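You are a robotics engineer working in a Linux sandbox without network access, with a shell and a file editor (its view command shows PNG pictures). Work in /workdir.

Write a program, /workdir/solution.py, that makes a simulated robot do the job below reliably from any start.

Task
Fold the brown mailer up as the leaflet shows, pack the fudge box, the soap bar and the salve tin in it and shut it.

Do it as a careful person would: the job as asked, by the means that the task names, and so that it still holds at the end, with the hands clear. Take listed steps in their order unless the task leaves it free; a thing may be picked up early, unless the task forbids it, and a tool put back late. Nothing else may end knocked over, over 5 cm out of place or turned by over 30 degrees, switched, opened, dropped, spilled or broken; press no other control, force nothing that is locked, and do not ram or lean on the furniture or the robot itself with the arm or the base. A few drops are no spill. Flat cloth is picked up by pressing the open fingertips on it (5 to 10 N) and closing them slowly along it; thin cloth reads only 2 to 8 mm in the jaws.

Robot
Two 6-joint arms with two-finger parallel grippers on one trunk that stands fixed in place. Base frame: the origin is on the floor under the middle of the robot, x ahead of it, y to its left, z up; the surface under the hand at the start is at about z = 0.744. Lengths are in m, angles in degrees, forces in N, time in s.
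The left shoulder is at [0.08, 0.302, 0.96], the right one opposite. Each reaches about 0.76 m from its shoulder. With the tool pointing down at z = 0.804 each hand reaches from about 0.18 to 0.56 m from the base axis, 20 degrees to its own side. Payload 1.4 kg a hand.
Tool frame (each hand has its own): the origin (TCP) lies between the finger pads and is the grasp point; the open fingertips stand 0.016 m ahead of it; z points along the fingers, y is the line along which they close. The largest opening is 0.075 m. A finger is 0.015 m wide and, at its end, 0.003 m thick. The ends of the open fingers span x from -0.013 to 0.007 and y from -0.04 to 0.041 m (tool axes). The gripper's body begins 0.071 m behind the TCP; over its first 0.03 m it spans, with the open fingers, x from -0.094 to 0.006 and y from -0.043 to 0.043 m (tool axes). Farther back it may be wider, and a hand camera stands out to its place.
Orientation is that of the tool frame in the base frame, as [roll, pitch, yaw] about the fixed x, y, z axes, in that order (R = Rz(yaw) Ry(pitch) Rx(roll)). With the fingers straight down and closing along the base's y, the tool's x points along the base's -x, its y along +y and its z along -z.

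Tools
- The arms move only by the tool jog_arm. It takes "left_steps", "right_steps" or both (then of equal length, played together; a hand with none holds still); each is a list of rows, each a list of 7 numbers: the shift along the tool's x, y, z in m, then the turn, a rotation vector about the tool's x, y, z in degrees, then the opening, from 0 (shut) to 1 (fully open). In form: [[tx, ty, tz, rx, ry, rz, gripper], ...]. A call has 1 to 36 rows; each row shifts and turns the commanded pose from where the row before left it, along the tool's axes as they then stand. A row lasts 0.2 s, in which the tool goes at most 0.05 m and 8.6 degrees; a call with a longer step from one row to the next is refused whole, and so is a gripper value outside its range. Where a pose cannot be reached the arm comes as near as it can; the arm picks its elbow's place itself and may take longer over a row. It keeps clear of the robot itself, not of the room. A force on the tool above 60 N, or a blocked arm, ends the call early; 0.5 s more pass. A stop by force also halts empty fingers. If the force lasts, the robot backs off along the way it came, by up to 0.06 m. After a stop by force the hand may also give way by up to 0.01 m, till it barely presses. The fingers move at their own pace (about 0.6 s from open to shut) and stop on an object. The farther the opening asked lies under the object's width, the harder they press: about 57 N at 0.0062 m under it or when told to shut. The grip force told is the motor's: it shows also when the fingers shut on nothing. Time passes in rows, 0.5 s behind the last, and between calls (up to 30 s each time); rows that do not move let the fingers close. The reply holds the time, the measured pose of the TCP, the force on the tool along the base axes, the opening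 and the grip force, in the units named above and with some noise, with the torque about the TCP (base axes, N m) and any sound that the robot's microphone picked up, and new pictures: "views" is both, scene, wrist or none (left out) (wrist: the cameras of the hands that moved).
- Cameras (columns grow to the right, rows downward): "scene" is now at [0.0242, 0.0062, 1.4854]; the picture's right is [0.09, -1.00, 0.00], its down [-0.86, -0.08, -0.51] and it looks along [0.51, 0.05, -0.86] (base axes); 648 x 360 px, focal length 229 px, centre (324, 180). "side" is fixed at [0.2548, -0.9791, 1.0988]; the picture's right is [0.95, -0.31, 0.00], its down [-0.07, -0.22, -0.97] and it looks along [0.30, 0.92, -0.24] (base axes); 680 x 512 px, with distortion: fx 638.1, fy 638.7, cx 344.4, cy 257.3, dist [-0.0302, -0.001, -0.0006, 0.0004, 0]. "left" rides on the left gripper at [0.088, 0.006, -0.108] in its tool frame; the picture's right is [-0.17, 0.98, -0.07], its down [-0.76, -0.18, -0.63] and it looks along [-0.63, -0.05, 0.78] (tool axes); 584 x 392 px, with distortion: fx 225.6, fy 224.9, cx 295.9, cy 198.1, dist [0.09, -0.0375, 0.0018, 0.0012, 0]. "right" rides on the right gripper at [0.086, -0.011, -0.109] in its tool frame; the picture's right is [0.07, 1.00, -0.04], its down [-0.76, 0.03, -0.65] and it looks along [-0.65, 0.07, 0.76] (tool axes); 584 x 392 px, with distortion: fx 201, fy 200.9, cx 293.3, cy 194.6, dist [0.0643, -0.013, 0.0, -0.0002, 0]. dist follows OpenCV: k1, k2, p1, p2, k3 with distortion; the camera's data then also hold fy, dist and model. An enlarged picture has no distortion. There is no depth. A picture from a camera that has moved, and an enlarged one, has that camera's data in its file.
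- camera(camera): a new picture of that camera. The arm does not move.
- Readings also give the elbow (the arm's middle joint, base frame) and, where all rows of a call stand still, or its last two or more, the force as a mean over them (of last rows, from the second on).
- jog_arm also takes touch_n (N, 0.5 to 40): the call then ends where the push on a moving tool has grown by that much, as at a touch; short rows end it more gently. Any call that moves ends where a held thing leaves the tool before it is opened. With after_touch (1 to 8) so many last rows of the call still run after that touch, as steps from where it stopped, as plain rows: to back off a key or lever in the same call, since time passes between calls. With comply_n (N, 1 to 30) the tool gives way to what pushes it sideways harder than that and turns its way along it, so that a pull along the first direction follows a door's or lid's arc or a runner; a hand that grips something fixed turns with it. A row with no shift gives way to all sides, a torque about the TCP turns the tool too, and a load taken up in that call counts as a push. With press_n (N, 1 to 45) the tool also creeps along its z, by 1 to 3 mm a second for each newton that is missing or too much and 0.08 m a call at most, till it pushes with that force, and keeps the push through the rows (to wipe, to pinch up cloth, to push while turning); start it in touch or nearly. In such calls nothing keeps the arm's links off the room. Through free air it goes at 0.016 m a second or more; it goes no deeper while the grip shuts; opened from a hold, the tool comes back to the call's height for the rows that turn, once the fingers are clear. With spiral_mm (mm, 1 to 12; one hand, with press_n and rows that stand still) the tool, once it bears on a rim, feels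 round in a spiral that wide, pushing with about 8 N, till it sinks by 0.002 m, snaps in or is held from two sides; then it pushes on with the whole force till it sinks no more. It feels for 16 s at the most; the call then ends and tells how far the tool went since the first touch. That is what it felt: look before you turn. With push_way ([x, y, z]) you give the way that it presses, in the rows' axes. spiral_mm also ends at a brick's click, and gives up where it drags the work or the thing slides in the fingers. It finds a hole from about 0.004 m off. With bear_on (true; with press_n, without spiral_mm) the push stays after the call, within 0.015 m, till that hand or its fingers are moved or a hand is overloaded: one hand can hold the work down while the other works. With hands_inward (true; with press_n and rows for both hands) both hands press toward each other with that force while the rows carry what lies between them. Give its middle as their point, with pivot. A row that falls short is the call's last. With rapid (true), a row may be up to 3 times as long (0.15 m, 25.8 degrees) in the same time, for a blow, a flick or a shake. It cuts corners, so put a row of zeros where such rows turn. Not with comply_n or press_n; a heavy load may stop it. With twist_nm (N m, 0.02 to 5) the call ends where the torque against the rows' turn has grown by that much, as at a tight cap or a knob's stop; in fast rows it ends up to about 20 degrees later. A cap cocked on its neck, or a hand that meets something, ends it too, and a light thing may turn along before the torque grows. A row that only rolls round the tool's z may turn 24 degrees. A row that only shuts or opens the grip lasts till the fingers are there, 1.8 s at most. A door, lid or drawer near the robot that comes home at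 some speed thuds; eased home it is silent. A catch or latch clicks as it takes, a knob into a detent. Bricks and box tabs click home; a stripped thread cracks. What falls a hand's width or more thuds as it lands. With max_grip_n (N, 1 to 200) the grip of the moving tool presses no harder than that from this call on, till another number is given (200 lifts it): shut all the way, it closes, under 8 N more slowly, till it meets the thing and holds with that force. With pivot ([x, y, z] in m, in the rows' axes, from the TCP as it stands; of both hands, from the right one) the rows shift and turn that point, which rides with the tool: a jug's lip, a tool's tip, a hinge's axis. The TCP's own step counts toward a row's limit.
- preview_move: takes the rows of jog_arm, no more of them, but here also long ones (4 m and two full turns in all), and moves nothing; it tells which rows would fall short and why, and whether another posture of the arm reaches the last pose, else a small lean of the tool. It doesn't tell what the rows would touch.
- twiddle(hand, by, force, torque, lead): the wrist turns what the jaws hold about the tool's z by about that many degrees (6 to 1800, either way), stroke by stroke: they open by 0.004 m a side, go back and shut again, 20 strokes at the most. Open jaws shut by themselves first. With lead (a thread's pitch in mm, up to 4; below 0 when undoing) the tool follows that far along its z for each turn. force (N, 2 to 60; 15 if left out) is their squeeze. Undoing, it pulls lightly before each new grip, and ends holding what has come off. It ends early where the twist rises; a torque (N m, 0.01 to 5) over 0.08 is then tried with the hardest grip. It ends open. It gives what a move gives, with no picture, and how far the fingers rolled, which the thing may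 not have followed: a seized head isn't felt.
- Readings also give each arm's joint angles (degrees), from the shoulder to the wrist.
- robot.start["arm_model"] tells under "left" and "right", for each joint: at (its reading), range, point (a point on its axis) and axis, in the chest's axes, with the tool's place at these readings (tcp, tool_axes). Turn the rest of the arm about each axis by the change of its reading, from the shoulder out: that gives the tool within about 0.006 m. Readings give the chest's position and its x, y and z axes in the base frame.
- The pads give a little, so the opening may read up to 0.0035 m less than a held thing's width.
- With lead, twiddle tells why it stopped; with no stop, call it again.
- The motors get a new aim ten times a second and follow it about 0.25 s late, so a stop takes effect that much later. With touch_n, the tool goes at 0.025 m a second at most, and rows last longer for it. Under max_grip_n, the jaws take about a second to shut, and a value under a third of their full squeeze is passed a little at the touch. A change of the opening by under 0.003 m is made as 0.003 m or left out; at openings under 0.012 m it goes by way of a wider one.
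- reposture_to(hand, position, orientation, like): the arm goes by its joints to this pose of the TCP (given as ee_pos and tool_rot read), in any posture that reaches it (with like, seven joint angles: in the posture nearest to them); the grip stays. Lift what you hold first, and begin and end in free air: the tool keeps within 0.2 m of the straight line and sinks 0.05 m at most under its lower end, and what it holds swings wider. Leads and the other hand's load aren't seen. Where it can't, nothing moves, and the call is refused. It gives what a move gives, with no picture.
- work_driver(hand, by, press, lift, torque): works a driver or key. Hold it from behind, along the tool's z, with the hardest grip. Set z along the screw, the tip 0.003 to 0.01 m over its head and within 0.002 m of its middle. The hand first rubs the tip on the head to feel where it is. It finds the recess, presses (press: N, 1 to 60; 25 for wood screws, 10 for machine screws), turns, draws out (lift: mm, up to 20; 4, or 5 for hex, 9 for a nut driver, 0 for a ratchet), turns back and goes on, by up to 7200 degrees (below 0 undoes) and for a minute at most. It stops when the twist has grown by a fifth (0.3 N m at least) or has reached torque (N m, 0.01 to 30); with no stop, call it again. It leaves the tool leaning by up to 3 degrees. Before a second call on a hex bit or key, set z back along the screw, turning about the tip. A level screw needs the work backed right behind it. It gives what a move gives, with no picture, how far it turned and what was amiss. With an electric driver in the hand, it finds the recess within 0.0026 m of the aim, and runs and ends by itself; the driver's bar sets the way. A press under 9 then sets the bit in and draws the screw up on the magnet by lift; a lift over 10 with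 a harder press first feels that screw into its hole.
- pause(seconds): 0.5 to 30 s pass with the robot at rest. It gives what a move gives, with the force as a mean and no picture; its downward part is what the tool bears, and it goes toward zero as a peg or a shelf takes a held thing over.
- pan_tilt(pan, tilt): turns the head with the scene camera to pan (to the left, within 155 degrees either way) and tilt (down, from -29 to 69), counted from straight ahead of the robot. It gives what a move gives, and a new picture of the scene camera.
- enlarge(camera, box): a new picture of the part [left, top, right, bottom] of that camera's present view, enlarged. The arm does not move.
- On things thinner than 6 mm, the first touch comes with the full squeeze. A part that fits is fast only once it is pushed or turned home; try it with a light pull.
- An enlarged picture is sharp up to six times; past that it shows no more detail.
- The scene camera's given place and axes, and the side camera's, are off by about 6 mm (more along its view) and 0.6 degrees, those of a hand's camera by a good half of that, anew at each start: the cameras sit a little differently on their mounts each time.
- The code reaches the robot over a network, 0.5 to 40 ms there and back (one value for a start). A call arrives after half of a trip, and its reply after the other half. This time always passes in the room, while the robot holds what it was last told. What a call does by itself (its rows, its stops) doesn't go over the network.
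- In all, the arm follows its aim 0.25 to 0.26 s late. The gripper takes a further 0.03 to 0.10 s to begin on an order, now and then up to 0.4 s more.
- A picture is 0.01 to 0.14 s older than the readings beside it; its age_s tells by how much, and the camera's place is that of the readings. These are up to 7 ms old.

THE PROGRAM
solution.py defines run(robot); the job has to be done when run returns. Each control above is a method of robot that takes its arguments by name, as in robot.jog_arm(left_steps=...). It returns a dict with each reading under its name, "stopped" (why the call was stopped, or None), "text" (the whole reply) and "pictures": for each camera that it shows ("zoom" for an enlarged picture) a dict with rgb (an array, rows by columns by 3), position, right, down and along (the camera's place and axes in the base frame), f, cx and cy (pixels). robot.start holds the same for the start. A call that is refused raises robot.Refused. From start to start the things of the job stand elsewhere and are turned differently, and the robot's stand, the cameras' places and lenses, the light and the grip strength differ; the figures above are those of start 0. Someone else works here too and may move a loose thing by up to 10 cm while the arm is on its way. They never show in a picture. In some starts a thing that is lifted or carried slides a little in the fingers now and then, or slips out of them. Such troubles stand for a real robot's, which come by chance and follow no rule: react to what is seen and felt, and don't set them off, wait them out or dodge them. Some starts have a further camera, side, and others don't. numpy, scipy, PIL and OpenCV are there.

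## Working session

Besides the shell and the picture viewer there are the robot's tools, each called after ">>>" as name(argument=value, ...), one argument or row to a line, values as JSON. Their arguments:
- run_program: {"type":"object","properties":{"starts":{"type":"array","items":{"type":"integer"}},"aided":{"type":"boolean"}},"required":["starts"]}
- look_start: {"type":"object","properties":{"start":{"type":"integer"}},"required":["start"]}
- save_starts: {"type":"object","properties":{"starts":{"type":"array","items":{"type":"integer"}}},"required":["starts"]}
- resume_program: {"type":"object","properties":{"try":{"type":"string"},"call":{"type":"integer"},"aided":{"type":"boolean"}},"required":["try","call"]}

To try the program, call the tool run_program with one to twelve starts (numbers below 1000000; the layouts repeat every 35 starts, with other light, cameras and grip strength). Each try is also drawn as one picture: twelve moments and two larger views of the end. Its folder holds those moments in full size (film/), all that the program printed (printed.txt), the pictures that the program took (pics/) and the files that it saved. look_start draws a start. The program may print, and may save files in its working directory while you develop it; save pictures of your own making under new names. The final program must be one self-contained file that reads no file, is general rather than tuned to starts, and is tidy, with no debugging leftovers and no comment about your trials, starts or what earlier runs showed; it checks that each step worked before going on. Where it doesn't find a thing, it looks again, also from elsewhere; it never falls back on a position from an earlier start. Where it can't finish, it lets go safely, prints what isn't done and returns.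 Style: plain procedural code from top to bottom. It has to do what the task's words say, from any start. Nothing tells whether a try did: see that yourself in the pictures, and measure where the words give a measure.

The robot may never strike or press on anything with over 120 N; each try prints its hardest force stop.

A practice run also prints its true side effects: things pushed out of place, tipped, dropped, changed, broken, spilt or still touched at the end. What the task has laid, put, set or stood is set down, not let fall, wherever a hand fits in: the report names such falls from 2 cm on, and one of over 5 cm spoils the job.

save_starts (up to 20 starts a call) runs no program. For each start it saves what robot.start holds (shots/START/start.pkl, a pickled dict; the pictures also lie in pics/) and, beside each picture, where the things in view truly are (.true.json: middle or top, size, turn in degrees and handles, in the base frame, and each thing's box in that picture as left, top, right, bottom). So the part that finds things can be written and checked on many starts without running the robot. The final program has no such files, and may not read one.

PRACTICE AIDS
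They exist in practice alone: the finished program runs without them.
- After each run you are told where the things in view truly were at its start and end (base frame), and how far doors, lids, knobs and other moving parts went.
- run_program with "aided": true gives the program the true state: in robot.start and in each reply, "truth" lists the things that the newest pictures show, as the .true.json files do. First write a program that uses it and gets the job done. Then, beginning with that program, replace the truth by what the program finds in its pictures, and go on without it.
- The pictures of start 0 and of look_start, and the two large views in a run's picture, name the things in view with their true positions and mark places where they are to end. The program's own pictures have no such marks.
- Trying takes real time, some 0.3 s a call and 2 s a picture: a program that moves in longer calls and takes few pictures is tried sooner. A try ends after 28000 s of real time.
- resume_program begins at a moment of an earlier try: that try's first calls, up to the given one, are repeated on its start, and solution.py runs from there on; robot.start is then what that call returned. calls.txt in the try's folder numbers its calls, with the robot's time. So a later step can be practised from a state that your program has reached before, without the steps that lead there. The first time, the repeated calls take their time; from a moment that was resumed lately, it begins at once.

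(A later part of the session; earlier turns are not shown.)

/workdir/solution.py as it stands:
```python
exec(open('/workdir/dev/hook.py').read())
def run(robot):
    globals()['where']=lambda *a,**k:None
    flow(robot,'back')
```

View /workdir/pics/m.png

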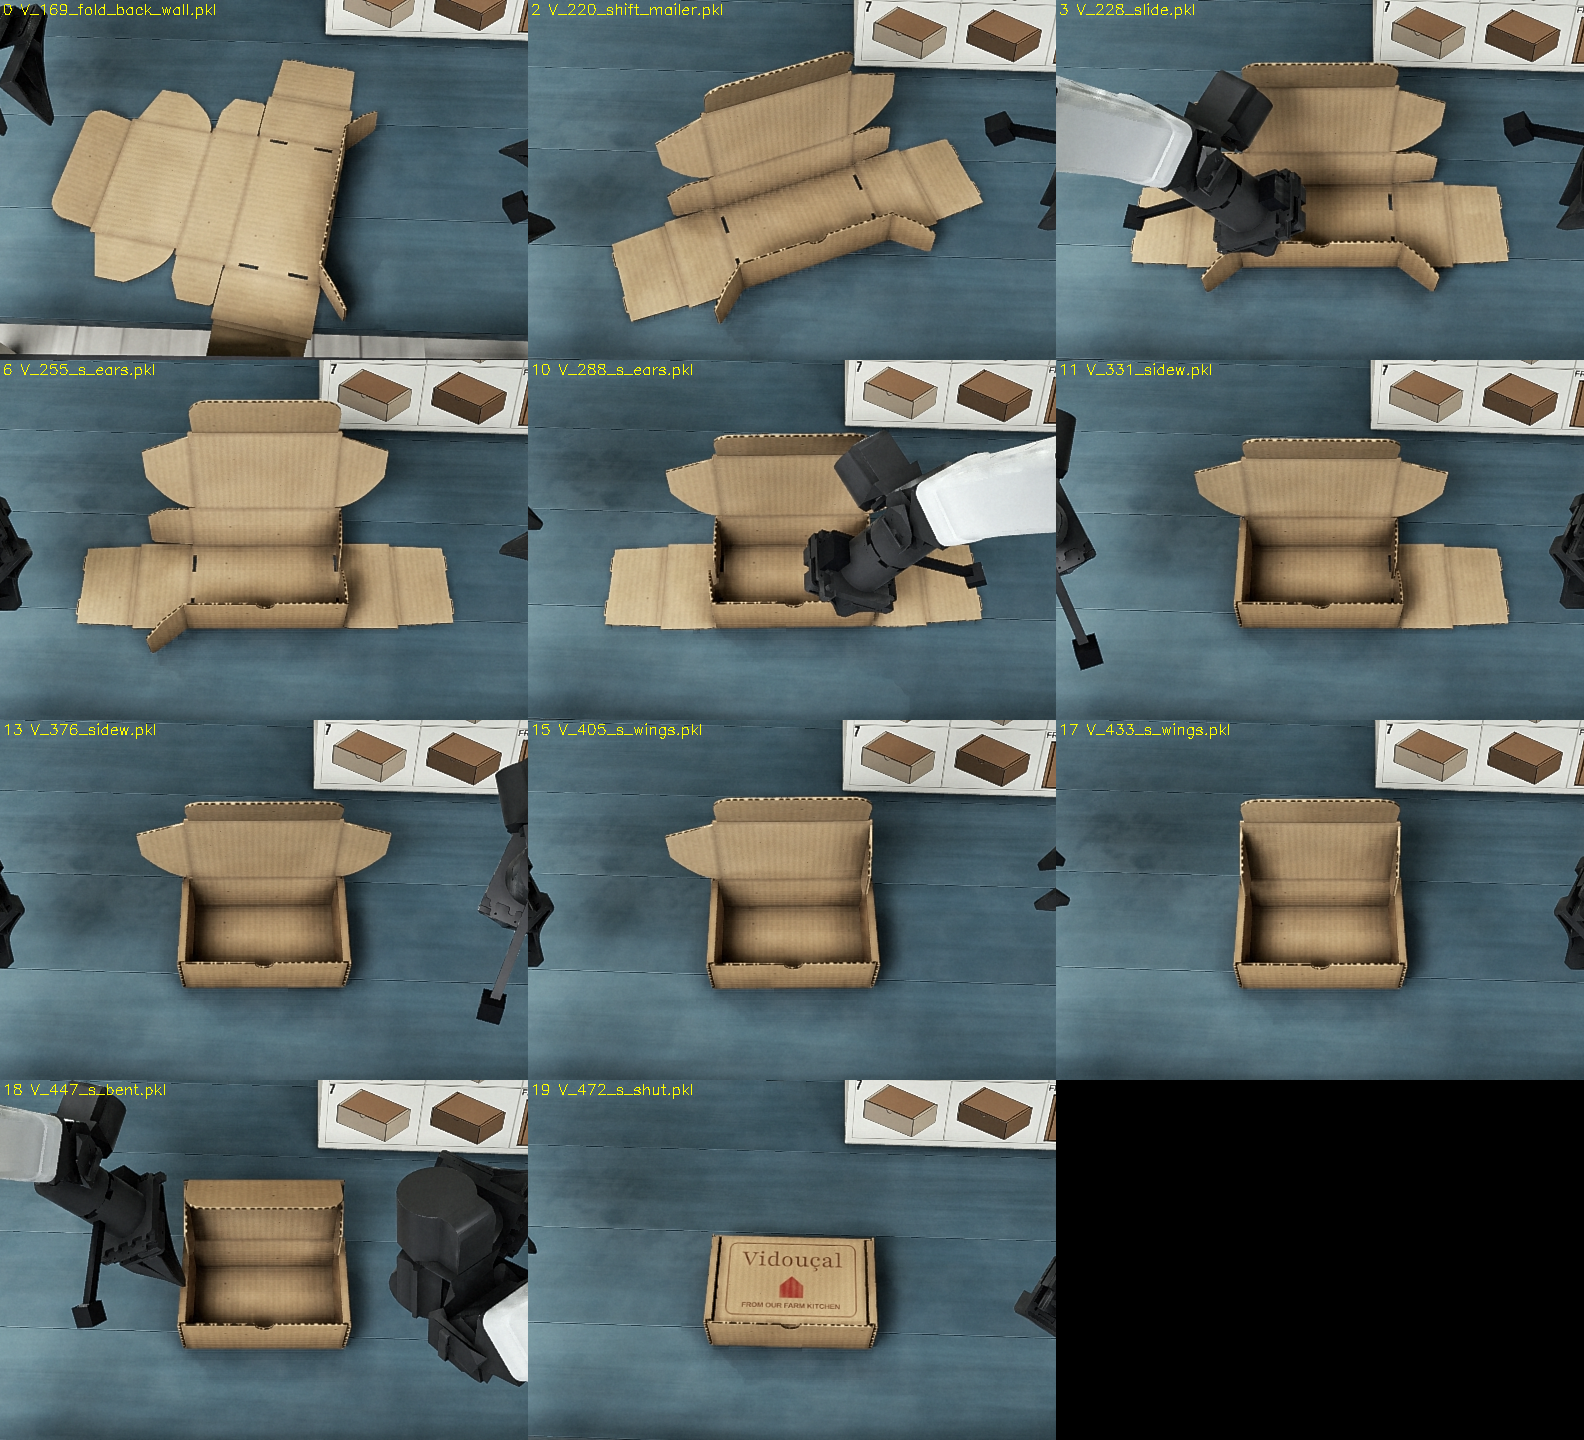

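```bash
cd /workdir && wc -l src/*.py dev/hook.py && cat src/a_base.py src/b_model.py
```

```text
  302 src/a_base.py
  294 src/b_model.py
  145 src/c_items.py
  279 src/d_lay.py
  260 src/e_walls.py
   94 src/f_sides.py
   91 src/h_lid.py
  139 dev/hook.py
 1604 total
"""Fold the brown mailer, pack the fudge box, the soap bar and the salve tin in it, and shut it.

Poses are 4 x 4 matrices in metres. Places on the mailer are given in millimetres in its own frame: the origin
lies on the table under the middle of its floor, y points to the lid and z up.
"""
import re

import cv2
import numpy as np
from scipy.optimize import least_squares
from scipy.spatial.transform import Rotation

X, Y, Z = np.eye(3)
HANDS = ('left', 'right')
SIDE = {'left': 1.0, 'right': -1.0}
OTHER = {'left': 'right', 'right': 'left'}
state = {}


# ---------------------------------------------------------------- geometry

def mm(*values):
    return np.array(values, float) / 1000


def unit(v):
    v = np.asarray(v, float)
    return v / np.linalg.norm(v, axis=-1, keepdims=True)


def sin(degrees):
    return np.sin(np.radians(degrees))


def cos(degrees):
    return np.cos(np.radians(degrees))


def wrap(degrees):
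    return (degrees + 180) % 360 - 180


def heading(v):
    return np.degrees(np.arctan2(v[1], v[0]))


def turn(axis, degrees):
    return cv2.Rodrigues(unit(axis) * np.radians(degrees))[0]


def pose(place=(0, 0, 0), axes=np.eye(3)):
    T = np.eye(4)
    T[:3, :3], T[:3, 3] = axes, place
    return T


def nudge(v):
    """The pose made of a shift and a rotation vector."""
    return pose(v[:3], cv2.Rodrigues(np.array(v[3:], float))[0])


def inverse(T):
    return pose(-T[:3, :3].T @ T[:3, 3], T[:3, :3].T)


def carry(T, points):
    return np.asarray(points, float) @ T[:3, :3].T + T[:3, 3]


def about(point, axis, degrees):
    R = turn(axis, degrees)
    return pose(point - R @ point, R)


def axes(z, x=None, y=None):
    """Axes with the given z, and x or y as near as may be to the given one."""
    z = unit(z)
    x = np.cross(y, z) if x is None else np.asarray(x, float)
    x = unit(x - z * (z @ x))
    return np.c_[x, np.cross(z, x), z]


def offset(A, B):
    """The shift and the rotation vector that lead from pose A to pose B."""
    return B[:3, 3] - A[:3, 3], Rotation.from_matrix(B[:3, :3] @ A[:3, :3].T).as_rotvec()


def between(A, B, share):
    shift, spin = offset(A, B)
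    return pose(A[:3, 3] + share * shift, cv2.Rodrigues(share * spin)[0] @ A[:3, :3])


def require(condition, trouble):
    if not condition:
        raise RuntimeError(trouble)


# ---------------------------------------------------------------- the arms

LOWEST = np.array([-148, -88, 20, -88, 2, -118.0])
HIGHEST = np.array([173, 118, 175, 88, 178, 118.0])
STIFFNESS = np.array([80, 80, 80, 10, 10, 10.0])    # of the joints' servos, N m / rad
FLEX = 0.08                                         # what the links give, as a share of what the servos give
STICTION = np.array([0.2, 0.4, 0.3, 0.27, 0.23, 0.24])
TIP = mm(-3, 0, 16)
HAND_CORNERS = mm(*[(x, s * y, z) for s in (-1, 1) for x, y, z in (
    (-10, 40, 16), (4, 40, 16), (-100, 45, -46), (-94, 48, -87), (6, 48, -57), (108, 25, -115), (80, 25, -92))])


def links(hand, q):
    """The frames of the six joints and of the tool."""
    s = SIDE[hand]
    T, frames = np.eye(4), []
    for place, axis, angle in (((0.06, 0.3 * s, 0.96), Z, -s * q[0]), ((0.02, 0, 0), Y, q[1]),
                               ((0, 0, 0.264), Y, q[2] - 90), ((0.245, 0, 0.06), Y, q[3] - 90),
                               ((0, 0, -0.074), X, s * (q[4] - 90)), ((0, 0, 0), Z, s * q[5]),
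                               ((-0.044, 0, -0.1663), Y, 180)):
        T = T @ pose(place, turn(axis, angle))
        frames.append(T)
    return frames


def joint_angles(hand, T):
    """The joint angles of an ideal arm for a tool pose; a pose that is too far gives a straight elbow."""
    s = SIDE[hand]
    x, z = T[:3, 0], T[:3, 2]
    wrist = T[:3, 3] - 0.1663 * z - 0.044 * x - (0.06, 0.3 * s, 0.96)
    out = unit(wrist * (1, 1, 0))
    across = np.cross(Z, out)
    link = unit(z - across * (across @ z))
    end = wrist - 0.074 * link - 0.02 * out
    upper, fore = 0.264, np.hypot(0.245, 0.06)
    bend = np.arccos(np.clip((end @ end - upper ** 2 - fore ** 2) / (2 * upper * fore), -1, 1))
    shoulder = np.arctan2(end @ out, end[2]) - np.arctan2(fore * np.sin(bend), upper + fore * np.cos(bend))
    elbow = bend + np.arctan2(0.06, 0.245)
    pitch = np.arctan2(link @ out, link[2]) - shoulder - elbow
    unrolled = np.cross(across, link)
    roll = -s * np.arctan2(np.cross(unrolled, x) @ z, unrolled @ x)
    return wrap(np.degrees([-s * np.arctan2(out[1], out[0]), shoulder, elbow, pitch,
                            np.pi / 2 + s * np.arcsin(across @ z), roll]))


def torques(hand, frames, point, force):
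    """The joint torques that a force at a point on the hand makes."""
    s = SIDE[hand]
    spindles = [F[:3, :3] @ a for F, a in zip(frames, (-s * Z, Y, Y, Y, s * X, s * Z))]
    levers = [point - F[:3, 3] for F in frames[:6]]
    return (np.cross(levers, force) * spindles).sum(1)


def sag(hand, q):
    frames = links(hand, q)
    return FLEX * np.degrees(torques(hand, frames, carry(frames[5], mm(0, 0, -25)), -14 * Z) / STIFFNESS)


def true_pose(hand, q, arm):
    """Where the tool is when the joints read q, given the arm's calibration."""
    return arm['base'] @ links(hand, q + arm['zeros'] + sag(hand, q))[-1]


def true_angles(hand, T):
    return joint_angles(hand, inverse(state[hand]['base']) @ T)


def leeway(hand, T):
    """The room that a tool pose leaves: degrees to the nearest joint limit, or mm to the robot's own stand."""
    q = true_angles(hand, T) - state[hand]['zeros']
    frames = links(hand, q)
    balls = np.r_[carry(frames[-1], mm((0, 0, 0), (88, 0, -108), (-44, 0, -75), (-44, 0, -166))), [frames[3][:3, 3]]]
    clear = 1000 * np.linalg.norm(np.maximum(balls[:, ::2] - (0.145, 0.92), 0), axis=1) - (35, 38, 62, 55, 35)
    return min((q - LOWEST).min(), (HIGHEST - q).min(), clear.min())


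def read_pose(hand):
    reply = state['reply']
    return pose(reply[hand + '_ee_pos'], Rotation.from_euler('xyz', reply[hand + '_tool_rot'], True).as_matrix())


def tool_pose(hand):
    return true_pose(hand, joint_angles(hand, read_pose(hand)), state[hand])


def opening(hand):
    return state['reply'][hand + '_opening']


def tool_at(point, R, part=TIP):
    """The tool pose with axes R that puts a part of the hand on a point."""
    return pose(point - R @ part, R)


# ---------------------------------------------------------------- moving

def call(name, **arguments):
    reply = getattr(state['robot'], name)(**arguments)
    if 'left_ee_pos' in reply:
        state['reply'] = reply
        state['clicks'] += sum(line.count('click') for line in reply['text'].splitlines() if line.startswith('heard'))
    return reply


def stop(T, gap=None, force=(0, 0, 0), part=TIP):
    """A point of a path: the tool pose, the opening in mm, and the force that a part of the hand exerts there."""
    return {'pose': T, 'gap': gap, 'force': np.array(force, float), 'part': part}


def next_row(hand, aim):
    """The jog row to an aim. It leads the soft joints by what their friction and the wanted force take."""
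    arm = state[hand]
    q = true_angles(hand, aim['pose'])
    arm['lead'] = np.clip(arm['lead'] + 2 * (q - true_angles(hand, arm['aim']['pose'])), -STICTION, STICTION)
    frames = links(hand, q)
    load = torques(hand, frames, carry(frames[-1], aim['part']), aim['force'])
    q = q - arm['zeros'] - sag(hand, q) + arm['lead'] + (1 + FLEX) * np.degrees(load / STIFFNESS)
    order = links(hand, np.clip(q, LOWEST + 0.5, HIGHEST - 0.5))[-1]
    shift, spin = offset(np.eye(4), inverse(arm['order']) @ order)
    arm['order'], arm['aim'] = order, aim
    return [float(v) for v in (*shift, *np.degrees(spin), np.clip(aim['gap'] / 75, 0, 1))]


def settle(hand):
    """Order an arm to stay where it is, so that the pose from which its next rows count is known."""
    for _ in range(4):
        reply = state['reply']
        state[hand].update(order=read_pose(hand), aim=stop(tool_pose(hand), 1000 * opening(hand)), lead=np.zeros(6))
        try:
            call('reposture_to', hand=hand, position=reply[hand + '_ee_pos'], orientation=reply[hand + '_tool_rot'],
                 like=reply[hand + '_joint angles'])
            return
        except state['robot'].Refused:
            away = [*read_pose(hand)[:3, :3].T @ mm(10, 10 * SIDE[hand], 10), 0, 0, 0, np.clip(opening(hand) / 0.075, 0, 1)]
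            call('jog_arm', **{hand + '_steps': [[float(v) for v in away]]})


def move(paths, speed=0.2, spin=40, wait=0, **options):
    """Take one or both hands through their stops, in step. Returns False if the robot ended the move early."""
    aims = {hand: [state[hand]['aim']] for hand in paths}
    for hand, (aim,) in aims.items():
        if not aim['force'].any():
            state[hand]['lead'] += 2 * (true_angles(hand, aim['pose']) - true_angles(hand, tool_pose(hand)))
    for i in range(max(len(path) for path in paths.values())):
        legs = {hand: (aims[hand][-1], path[min(i, len(path) - 1)]) for hand, path in paths.items()}
        seconds = 0.2
        for a, b in legs.values():
            far, wide = np.linalg.norm(offset(a['pose'], b['pose']), axis=1)
            seconds = max(seconds, far / speed, np.degrees(wide) / spin, np.linalg.norm(b['force'] - a['force']) / 30)
        count = int(np.ceil(seconds / 0.2 - 0.05))
        for hand, (a, b) in legs.items():
            gap = a['gap'] if b['gap'] is None else b['gap']
            for u in np.arange(1, count + 1) / count:
                aims[hand].append(stop(between(a['pose'], b['pose'], u), a['gap'] + u * (gap - a['gap']),
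                                       a['force'] + u * (b['force'] - a['force']),
                                       a['part'] if a['force'].any() and not b['force'].any() else b['part']))
    aims = {hand: path[1:] + path[-1:] * round(wait / 0.2) for hand, path in aims.items()}
    while len(aims[next(iter(aims))]):
        rows = {hand + '_steps': [next_row(hand, aim) for aim in path[:36]] for hand, path in aims.items()}
        steps = np.concatenate(list(rows.values()))
        rapid = np.linalg.norm(steps[:, :3], axis=1).max() > 0.049 or np.linalg.norm(steps[:, 3:6], axis=1).max() > 8.5
        reply = call('jog_arm', **rows, **options, **({'rapid': True} if rapid else {}))
        done = 36
        for hand in paths:
            if reply['stopped'] or hand + ' hand out of reach' in reply['text']:
                settle(hand)
        require(all(float(far) < 0.03 for far in re.findall(r'short by ([\d.]+) m', reply['text'])), 'an arm fell short')
        if reply['stopped']:
            flap_gave = re.search(r'row (\d+).*held thing left', reply['stopped'])
            require(flap_gave, 'an arm was stopped on its way')
            if state['carrying']:
                return False
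            done = int(flap_gave.group(1))
        aims = {hand: path[done:] or path[-1:] * bool(reply['stopped']) for hand, path in aims.items()}
    return True


def set_gap(hand, gap, **options):
    """Open or shut a hand where it is, and wait till the fingers are there."""
    move({hand: [dict(state[hand]['aim'], gap=value) for value in (None, gap, gap)]}, **options)


def swing(hand, T, floor, gap=None, start=None):
    """Stops along the joints' direct way to a pose, raised where the hand would come below a height."""
    start = state[hand]['aim']['pose'] if start is None else start
    a, b = true_angles(hand, start), true_angles(hand, T)
    path = []
    for u in np.linspace(0, 1, 2 + int(np.abs(b - a).max() / 14))[1:-1]:
        P = state[hand]['base'] @ links(hand, a + u * (b - a))[-1]
        path.append(stop(pose(Z * max(0, floor - carry(P, HAND_CORNERS)[:, 2].min())) @ P, gap))
    return path + [stop(T, gap)]


def park():
    """Both arms swing out of the scene camera's view."""
    move({hand: swing(hand, state[hand]['base'] @ links(hand, [-65, 5, 85, 75, 90, 0])[-1], 0.9, 75)
          for hand in HANDS}, speed=0.5, spin=100)


def take_over(robot):
    state.clear()
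    state.update(robot=robot, reply=robot.start, carrying=False, clicks=0, goods={})
    for hand in HANDS:
        state[hand] = {'base': np.eye(4), 'zeros': np.zeros(6), 'mount': np.eye(4)}
        settle(hand)


# ---------------------------------------------------------------- the mailer

CARD = 0.003
ACROSS = {'left': -1.0, 'right': 1.0}
ALONG = {'front': -1.0, 'back': 1.0}


def cut_panels():
    """The die-cut: for each panel its parent, a point of its crease, the way it points and its outline."""
    def both(half):
        return half + [(-x, y) for x, y in half[::-1]]

    panels = {
        'floor': (None, (0, 0), Y, both([(98.3, -59), (98.3, 59)])),
        'front wall': ('floor', (0, -59), -Y, both([(95.3, -123.6), (95.3, -59)])),
        'back wall': ('floor', (0, 59), Y, both([(95.3, 59), (95.3, 124)])),
        'lid': ('back wall', (0, 124), Y, both([(87.3, 124), (87.3, 238.6)])),
        'tuck': ('lid', (0, 238.6), Y, both([(82.5, 238.6), (82.5, 277.6), (79.6, 286.4), (72.2, 293.8), (63.4, 296.7)])),
    }
    for side, s in ACROSS.items():
        ear = [(95.3, 62.3), (146, 62.3), (150, 66.3), (150, 106), (125, 119.5), (95.3, 121.7)]
        for name, parent, crease, outline in (
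                ('front ear', 'front wall', 95.3, [(x, -y) for x, y in ear[::-1]]),
                ('back ear', 'back wall', 95.3, ear),
                ('outer wall', 'floor', 98.3, [(98.3, -60.3), (163.3, -60.3), (163.3, 60.3), (98.3, 60.3)]),
                ('wall top', side + ' outer wall', 163.3, [(163.3, -56), (170.2, -56), (170.2, 56), (163.3, 56)]),
                ('inner wall', side + ' wall top', 170.2, [(170.2, -55.7), (233, -53), (233, 53), (170.2, 55.7)]),
                ('front tab', side + ' inner wall', 233, [(233, -41.5), (236, -41.5), (236, -20.5), (233, -20.5)]),
                ('back tab', side + ' inner wall', 233, [(233, 20.5), (236, 20.5), (236, 41.5), (233, 41.5)]),
                ('wing', 'lid', 87.3, [(87.3, 126.5), (95, 128), (105, 132), (115, 139), (125, 149), (135, 162),
                                       (143, 175), (143, 211.5), (87.3, 231.3)])):
            panels[side + ' ' + name] = (parent, (s * crease, 0), s * X, [(s * x, y) for x, y in outline][::int(s)])
    return {name: {'parent': parent, 'crease': mm(*crease, 1.5), 'axis': np.cross(way, Z),
                   'outline': mm(*[(x, y, 1.5) for x, y in outline])}
            for name, (parent, crease, way, outline) in panels.items()}


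PANELS = cut_panels()


def within(name, points, margin=0.0):
    """Which points of the flat blank's plane lie in a panel."""
    corners = PANELS[name]['outline']
    outward = unit(np.cross(np.roll(corners, -1, 0) - corners, Z))
    return (points @ outward.T - (corners * outward).sum(1) < margin).all(-1)


def cut_edges():
    """Points along the cut edges of the flat blank, their outward directions and their panels."""
    points, outward, owners = [], [], []
    for name, panel in PANELS.items():
        for a, b in zip(panel['outline'], np.roll(panel['outline'], -1, 0)):
            count = int(np.linalg.norm(b - a) / 0.005)
            points += [a + (b - a) * (i + 0.5) / count for i in range(count)]
            outward += [unit(np.cross(b - a, Z))] * count
            owners += [name] * count
    points, outward, owners = np.array(points), np.array(outward), np.array(owners)
    crease = np.any([within(name, points + 0.001 * outward) for name in PANELS], 0)
    notch = np.linalg.norm(points - mm(0, -123.6, 1.5), axis=1) < 0.012
    return points[~crease & ~notch], outward[~crease & ~notch], owners[~crease & ~notch]


EDGE_POINTS, EDGE_OUTWARD, EDGE_OWNERS = cut_edges()


def panel_poses(place, folds):
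    """For each panel, the pose that carries it from the flat blank to where it is now."""
    poses = {None: place}
    for name, panel in PANELS.items():
        poses[name] = poses[panel['parent']]
        if folds.get(name):
            poses[name] = poses[name] @ about(panel['crease'], panel['axis'], folds[name])
    return poses


# ---------------------------------------------------------------- seeing

def camera_pose(picture):
    return pose(picture['position'], axes(picture['along'], x=picture['right']))


def pixels(picture, camera, points):
    seen = carry(inverse(camera), points)
    x, y = seen[..., 0] / np.maximum(seen[..., 2], 0.001), seen[..., 1] / np.maximum(seen[..., 2], 0.001)
    if picture.get('dist') is not None:
        k1, k2, p1, p2, k3 = picture['dist']
        x, y = np.clip(x, -5, 5), np.clip(y, -5, 5)
        r = np.minimum(x * x + y * y, 3)
        x, y = x * k + 2 * p1 * x * y + p2 * (r + 2 * x * x), y * k + p1 * (r + 2 * y * y) + 2 * p2 * x * y
    return np.stack([picture['f'] * x + picture['cx'], picture.get('fy', picture['f']) * y + picture['cy']], -1)


def balanced(rgb):
    """A picture with so much of its colour cast taken off that its bluest part, the table, is plainly blue."""
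    small = cv2.resize(rgb, (80, 50), interpolation=cv2.INTER_AREA).reshape(-1, 3) + 4.0
    small = small[small[:, 2] >= np.percentile(small[:, 2], 20)]
    bluest = np.percentile(np.log(small[:, 0] / small[:, 2]), 8)
    return (rgb * np.exp((bluest - np.clip(bluest, -0.55, -0.36)) * np.array([-0.4, 0, 0.6]))).astype(np.float32)


def colours_at(picture, places):
    if 'balanced' not in picture:
        picture['balanced'] = balanced(picture['rgb'])
    return cv2.remap(picture['balanced'], places.astype(np.float32), None, cv2.INTER_LINEAR)


def warmth(rgb):
    """Above 0 on the brown card, below 0 on the blue table."""
    return (rgb[..., 0] - rgb[..., 2]) / (rgb[..., 0] + rgb[..., 2] + 10)


def table_grid(cell):
    x, y = np.meshgrid(np.arange(0, 1.1, cell), np.arange(-0.9, 0.9, cell), indexing='ij')
    return np.stack([x, y, np.full(x.shape, state['table'])], -1)


def scene_picture():
    state['scene'] = call('camera', camera='scene')['pictures']['scene']
    return state['scene'], camera_pose(state['scene']) @ state['head']


def close_up(point, radius):
    """An enlarged scene picture of the ball round a point, and its camera's true pose."""
    scene = state['scene']
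    camera = camera_pose(scene) @ state['head']
    size = np.array(scene['rgb'].shape[1::-1])
    half = size * np.clip(scene['f'] * radius / carry(inverse(camera), point)[2] / size[1], 1 / 12, 1 / 2)
    middle = np.clip(pixels(scene, camera, point), half, size - half)
    box = [int(round(v)) for v in (*(middle - half), *(middle + half))]
    picture = call('enlarge', camera='scene', box=box)['pictures']['zoom']
    return picture, camera @ inverse(camera_pose(scene)) @ camera_pose(picture)


def spot_blank(picture, camera):
    """The flat blank's rough pose, by sliding its shape over a view from above; None if it isn't there."""
    grid = table_grid(0.005)
    view = np.clip(warmth(colours_at(picture, pixels(picture, camera, grid))), -0.15, 0.2)
    x, y = np.meshgrid(np.arange(-56, 57) * 0.005, np.arange(-56, 57) * 0.005, indexing='ij')
    flat = np.stack([x, y + 0.06, 0 * x], -1)
    shape = np.any([within(name, flat, 0.001) for name in PANELS], 0).astype(np.float32)
    rim = shape - 0.7 * cv2.erode(shape, np.ones((11, 11)))
    ring = cv2.dilate(shape, np.ones((11, 11))) - shape
    best, found = 0.15, None
    for yaw in range(0, 360, 3):
        stencil = cv2.warpAffine(rim / rim.sum() - ring / ring.sum(), cv2.getRotationMatrix2D((56, 56), yaw, 1), x.shape)
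        score = cv2.filter2D(view, -1, stencil, borderType=cv2.BORDER_CONSTANT)
        if score.max() > best:
            best = score.max()
            found = pose(grid[np.unravel_index(score.argmax(), score.shape)], turn(Z, yaw)) @ pose(mm(0, -60, 0))
    return found


def blank_outline(picture, camera, place, reach):
    """Points of the flat blank's outline, the way across it in the picture, and where card meets table there."""
    free = ~np.any([within(name, EDGE_POINTS + 0.008 * EDGE_OUTWARD) for name in PANELS], 0)
    points, outward = EDGE_POINTS[free], EDGE_OUTWARD[free]
    camera = inverse(place) @ camera
    points[:, 2] = np.where(((camera[:3, 3] - points) * outward).sum(1) > 0, 0, CARD)
    start = pixels(picture, camera, points)
    across = unit(pixels(picture, camera, points + 0.001 * np.cross(Z, outward)) - start + 1e-9) @ [[0, 1], [-1, 0]]
    steps = np.arange(-reach - 4, reach + 4.1, 0.5)
    rgb = colours_at(picture, start[:, None] + steps[:, None] * across[:, None])
    means = np.lib.stride_tricks.sliding_window_view(warmth(rgb), 8, 1).mean(2)
    inner, outer = means[:, :-8], means[:, 8:]
    score = np.where((inner > 0.05) & (outer < -0.05), inner - outer, 0)
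    good = (score.max(1) > 0) & (unit(points - camera[:3, 3]) @ camera[:3, 2] > cos(54))
    first = score.argmax(1)
    ramp = np.take_along_axis(rgb[..., 0] - rgb[..., 2], first[:, None] + np.arange(16), 1)
    high, low = ramp[:, :3].mean(1, keepdims=True), ramp[:, -3:].mean(1, keepdims=True)
    shift = steps[first + 3] - 0.25 + 0.5 * np.clip((ramp[:, 3:-3] - low) / np.maximum(high - low, 1), 0, 1).sum(1)
    return points[good], across[good], (start + shift[:, None] * across)[good]


def fit_outline(picture, poses, count, reaches):
    """Fit the numbers from which poses() makes the camera's and the flat blank's pose; None if they won't fit."""
    values = np.zeros(count)
    for reach in reaches:
        points, across, found = blank_outline(picture, *poses(values), reach)
        if len(points) < 50:
            return None

        def misses(v):
            camera, place = poses(v)
            return np.r_[((pixels(picture, camera, carry(place, points)) - found) * across).sum(1), 5 * v]

        fit = least_squares(misses, values, loss='soft_l1', f_scale=max(0.4, reach / 10), x_scale=0.02)
        values = fit.x
    return poses(values) if np.median(np.abs(fit.fun)) < 0.6 else None


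def locate_blank():
    """Find the flat blank with the scene camera."""
    for _ in range(3):
        rough = spot_blank(*scene_picture())
        if rough is not None:
            picture, camera = close_up(carry(rough, mm(0, 60, 0)), 0.26)
            fit = fit_outline(picture, lambda v: (camera, rough @ nudge([v[0], v[1], 0, 0, 0, v[2]])), 3, (14, 6, 3))
            if fit is not None:
                state['mailer'] = fit[1]
                return
    require(False, 'the flat mailer cannot be found')


def survey():
    """Find the blank, and from its known shape the table's height and how the scene camera truly sits."""
    state.update(table=0.744, head=np.eye(4), folds=dict.fromkeys(PANELS, 0.0))
    for pan in (0, 20, -20):
        state['scene'] = call('pan_tilt', pan=pan, tilt=60)['pictures']['scene']
        rough = spot_blank(state['scene'], camera_pose(state['scene']))
        if rough is None:
            continue
        picture, told = close_up(carry(rough, mm(0, 60, 0)), 0.26)
        fit = fit_outline(picture, lambda v: (told, rough @ nudge(v)), 6, (16, 8, 3, 3))
        if fit is not None:
            level = pose(fit[1][:3, 3], axes(Z, x=fit[1][:3, 0]))
            head = camera_pose(state['scene'])
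            state.update(mailer=level, table=level[2, 3], head=inverse(head) @ level @ inverse(fit[1]) @ head)
            return
    require(False, 'the flat mailer cannot be found')


# ---------------------------------------------------------------- calibrating the arms on the flat blank

def viewpoints(hand, count):
    """Tool poses that show the blank to the hand camera and differ as much as may be, in a short round."""
    random, poses = np.random.default_rng(0), []
    middle = carry(state['mailer'], mm(0, 60, 0))
    for _ in range(1500):
        pointing = (random.uniform(-0.5, 1.2), -SIDE[hand] * random.uniform(-0.5, 1.4), -1)
        spot = (random.uniform(0.3, 0.52), SIDE[hand] * random.uniform(-0.08, 0.24), 0)
        T = tool_at(spot, axes(pointing, x=(*random.normal(size=2), 0)))
        T[2, 3] += state['table'] + random.uniform(0.08, 0.14) - carry(T, HAND_CORNERS)[:, 2].min()
        lens, sight = carry(T, mm(90, 0, -110)), T[:3, :3] @ unit((-0.35, 0, 0.9))
        if min(lens[0], carry(T, mm(-44, 0, -160))[0]) > 0.24 and sight[2] < -0.55 and leeway(hand, T) > 8:
            poses.append((np.linalg.norm(lens + sight * (middle[2] - lens[2]) / sight[2] - middle), T))
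    poses = [T for _, T in sorted(poses, key=lambda entry: entry[0])[:100]]
    angles = np.array([true_angles(hand, T) * (2, 2, 2, 1, 1, 0.6) for T in poses])
    apart = np.linalg.norm(angles[:, None] - angles, axis=2)
    chosen = [int(angles[:, 5].argmin())]
    while len(chosen) < count:
        chosen.append(int(apart[chosen].min(0).argmax()))
    tour = [chosen.pop(0)]
    while chosen:
        tour.append(chosen.pop(apart[tour[-1], chosen].argmin()))
    return [poses[i] for i in tour]


def fit_arm(hand, sightings):
    """The errors of an arm's base, joint zeros and camera mount that explain where its camera was seen to be."""
    spread = np.array([0.012, 0.008, 0.008] + [0.012] * 3 + [0.1, 1, 1, 3, 2, 3] + [0.003, 0.003, 0.005] + [0.005] * 3)
    foot = pose((0.06, 0.3 * SIDE[hand], 0.96))

    def arm(v):
        v = v * spread
        return {'base': foot @ nudge(v[:6]) @ inverse(foot), 'zeros': v[6:12], 'mount': nudge(v[12:])}

    def misses(v):
        guess = arm(v)
        gaps = [offset(true_pose(hand, q, guess), camera @ inverse(mount @ guess['mount']))
                for q, mount, camera in sightings]
        return np.r_[(np.array(gaps) / [[0.0006], [0.0025]]).ravel(), v]

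    fit = least_squares(misses, least_squares(misses, np.zeros(18), ftol=1e-3).x, loss='soft_l1', f_scale=2, ftol=1e-3)
    require(np.median(np.abs(fit.fun)) < 2.5, f'the {hand} arm cannot be calibrated')
    return arm(fit.x)


def hand_camera(hand):
    """The hand camera's picture in the last reply, and that camera's true pose."""
    picture = state['reply']['pictures'][hand]
    return picture, tool_pose(hand) @ inverse(read_pose(hand)) @ camera_pose(picture) @ state[hand]['mount']


def calibrate(hand):
    """Look at the blank from many sides, and learn from that where the arm truly is."""
    for _ in range(3):
        place, sightings = state['mailer'], []
        for T in viewpoints(hand, 12):
            move({hand: swing(hand, T, state['table'] + 0.08)}, speed=0.4, spin=100, wait=0.4, views='wrist')
            picture = state['reply']['pictures'][hand]
            told = camera_pose(picture)
            fit = fit_outline(picture, lambda v: (told @ nudge(v), place), 6, (45, 30, 15, 6, 3, 3))
            if fit is not None:
                sightings.append((joint_angles(hand, read_pose(hand)), inverse(read_pose(hand)) @ told, fit[0]))
        park()
        locate_blank()
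        if len(sightings) >= 7 and np.linalg.norm(offset(place, state['mailer'])[0]) < 0.002:
            state[hand].update(fit_arm(hand, sightings))
            state[hand]['aim'] = stop(true_pose(hand, joint_angles(hand, state[hand]['order']), state[hand]), 75)
            return
    require(False, f'the {hand} arm cannot be calibrated')
```

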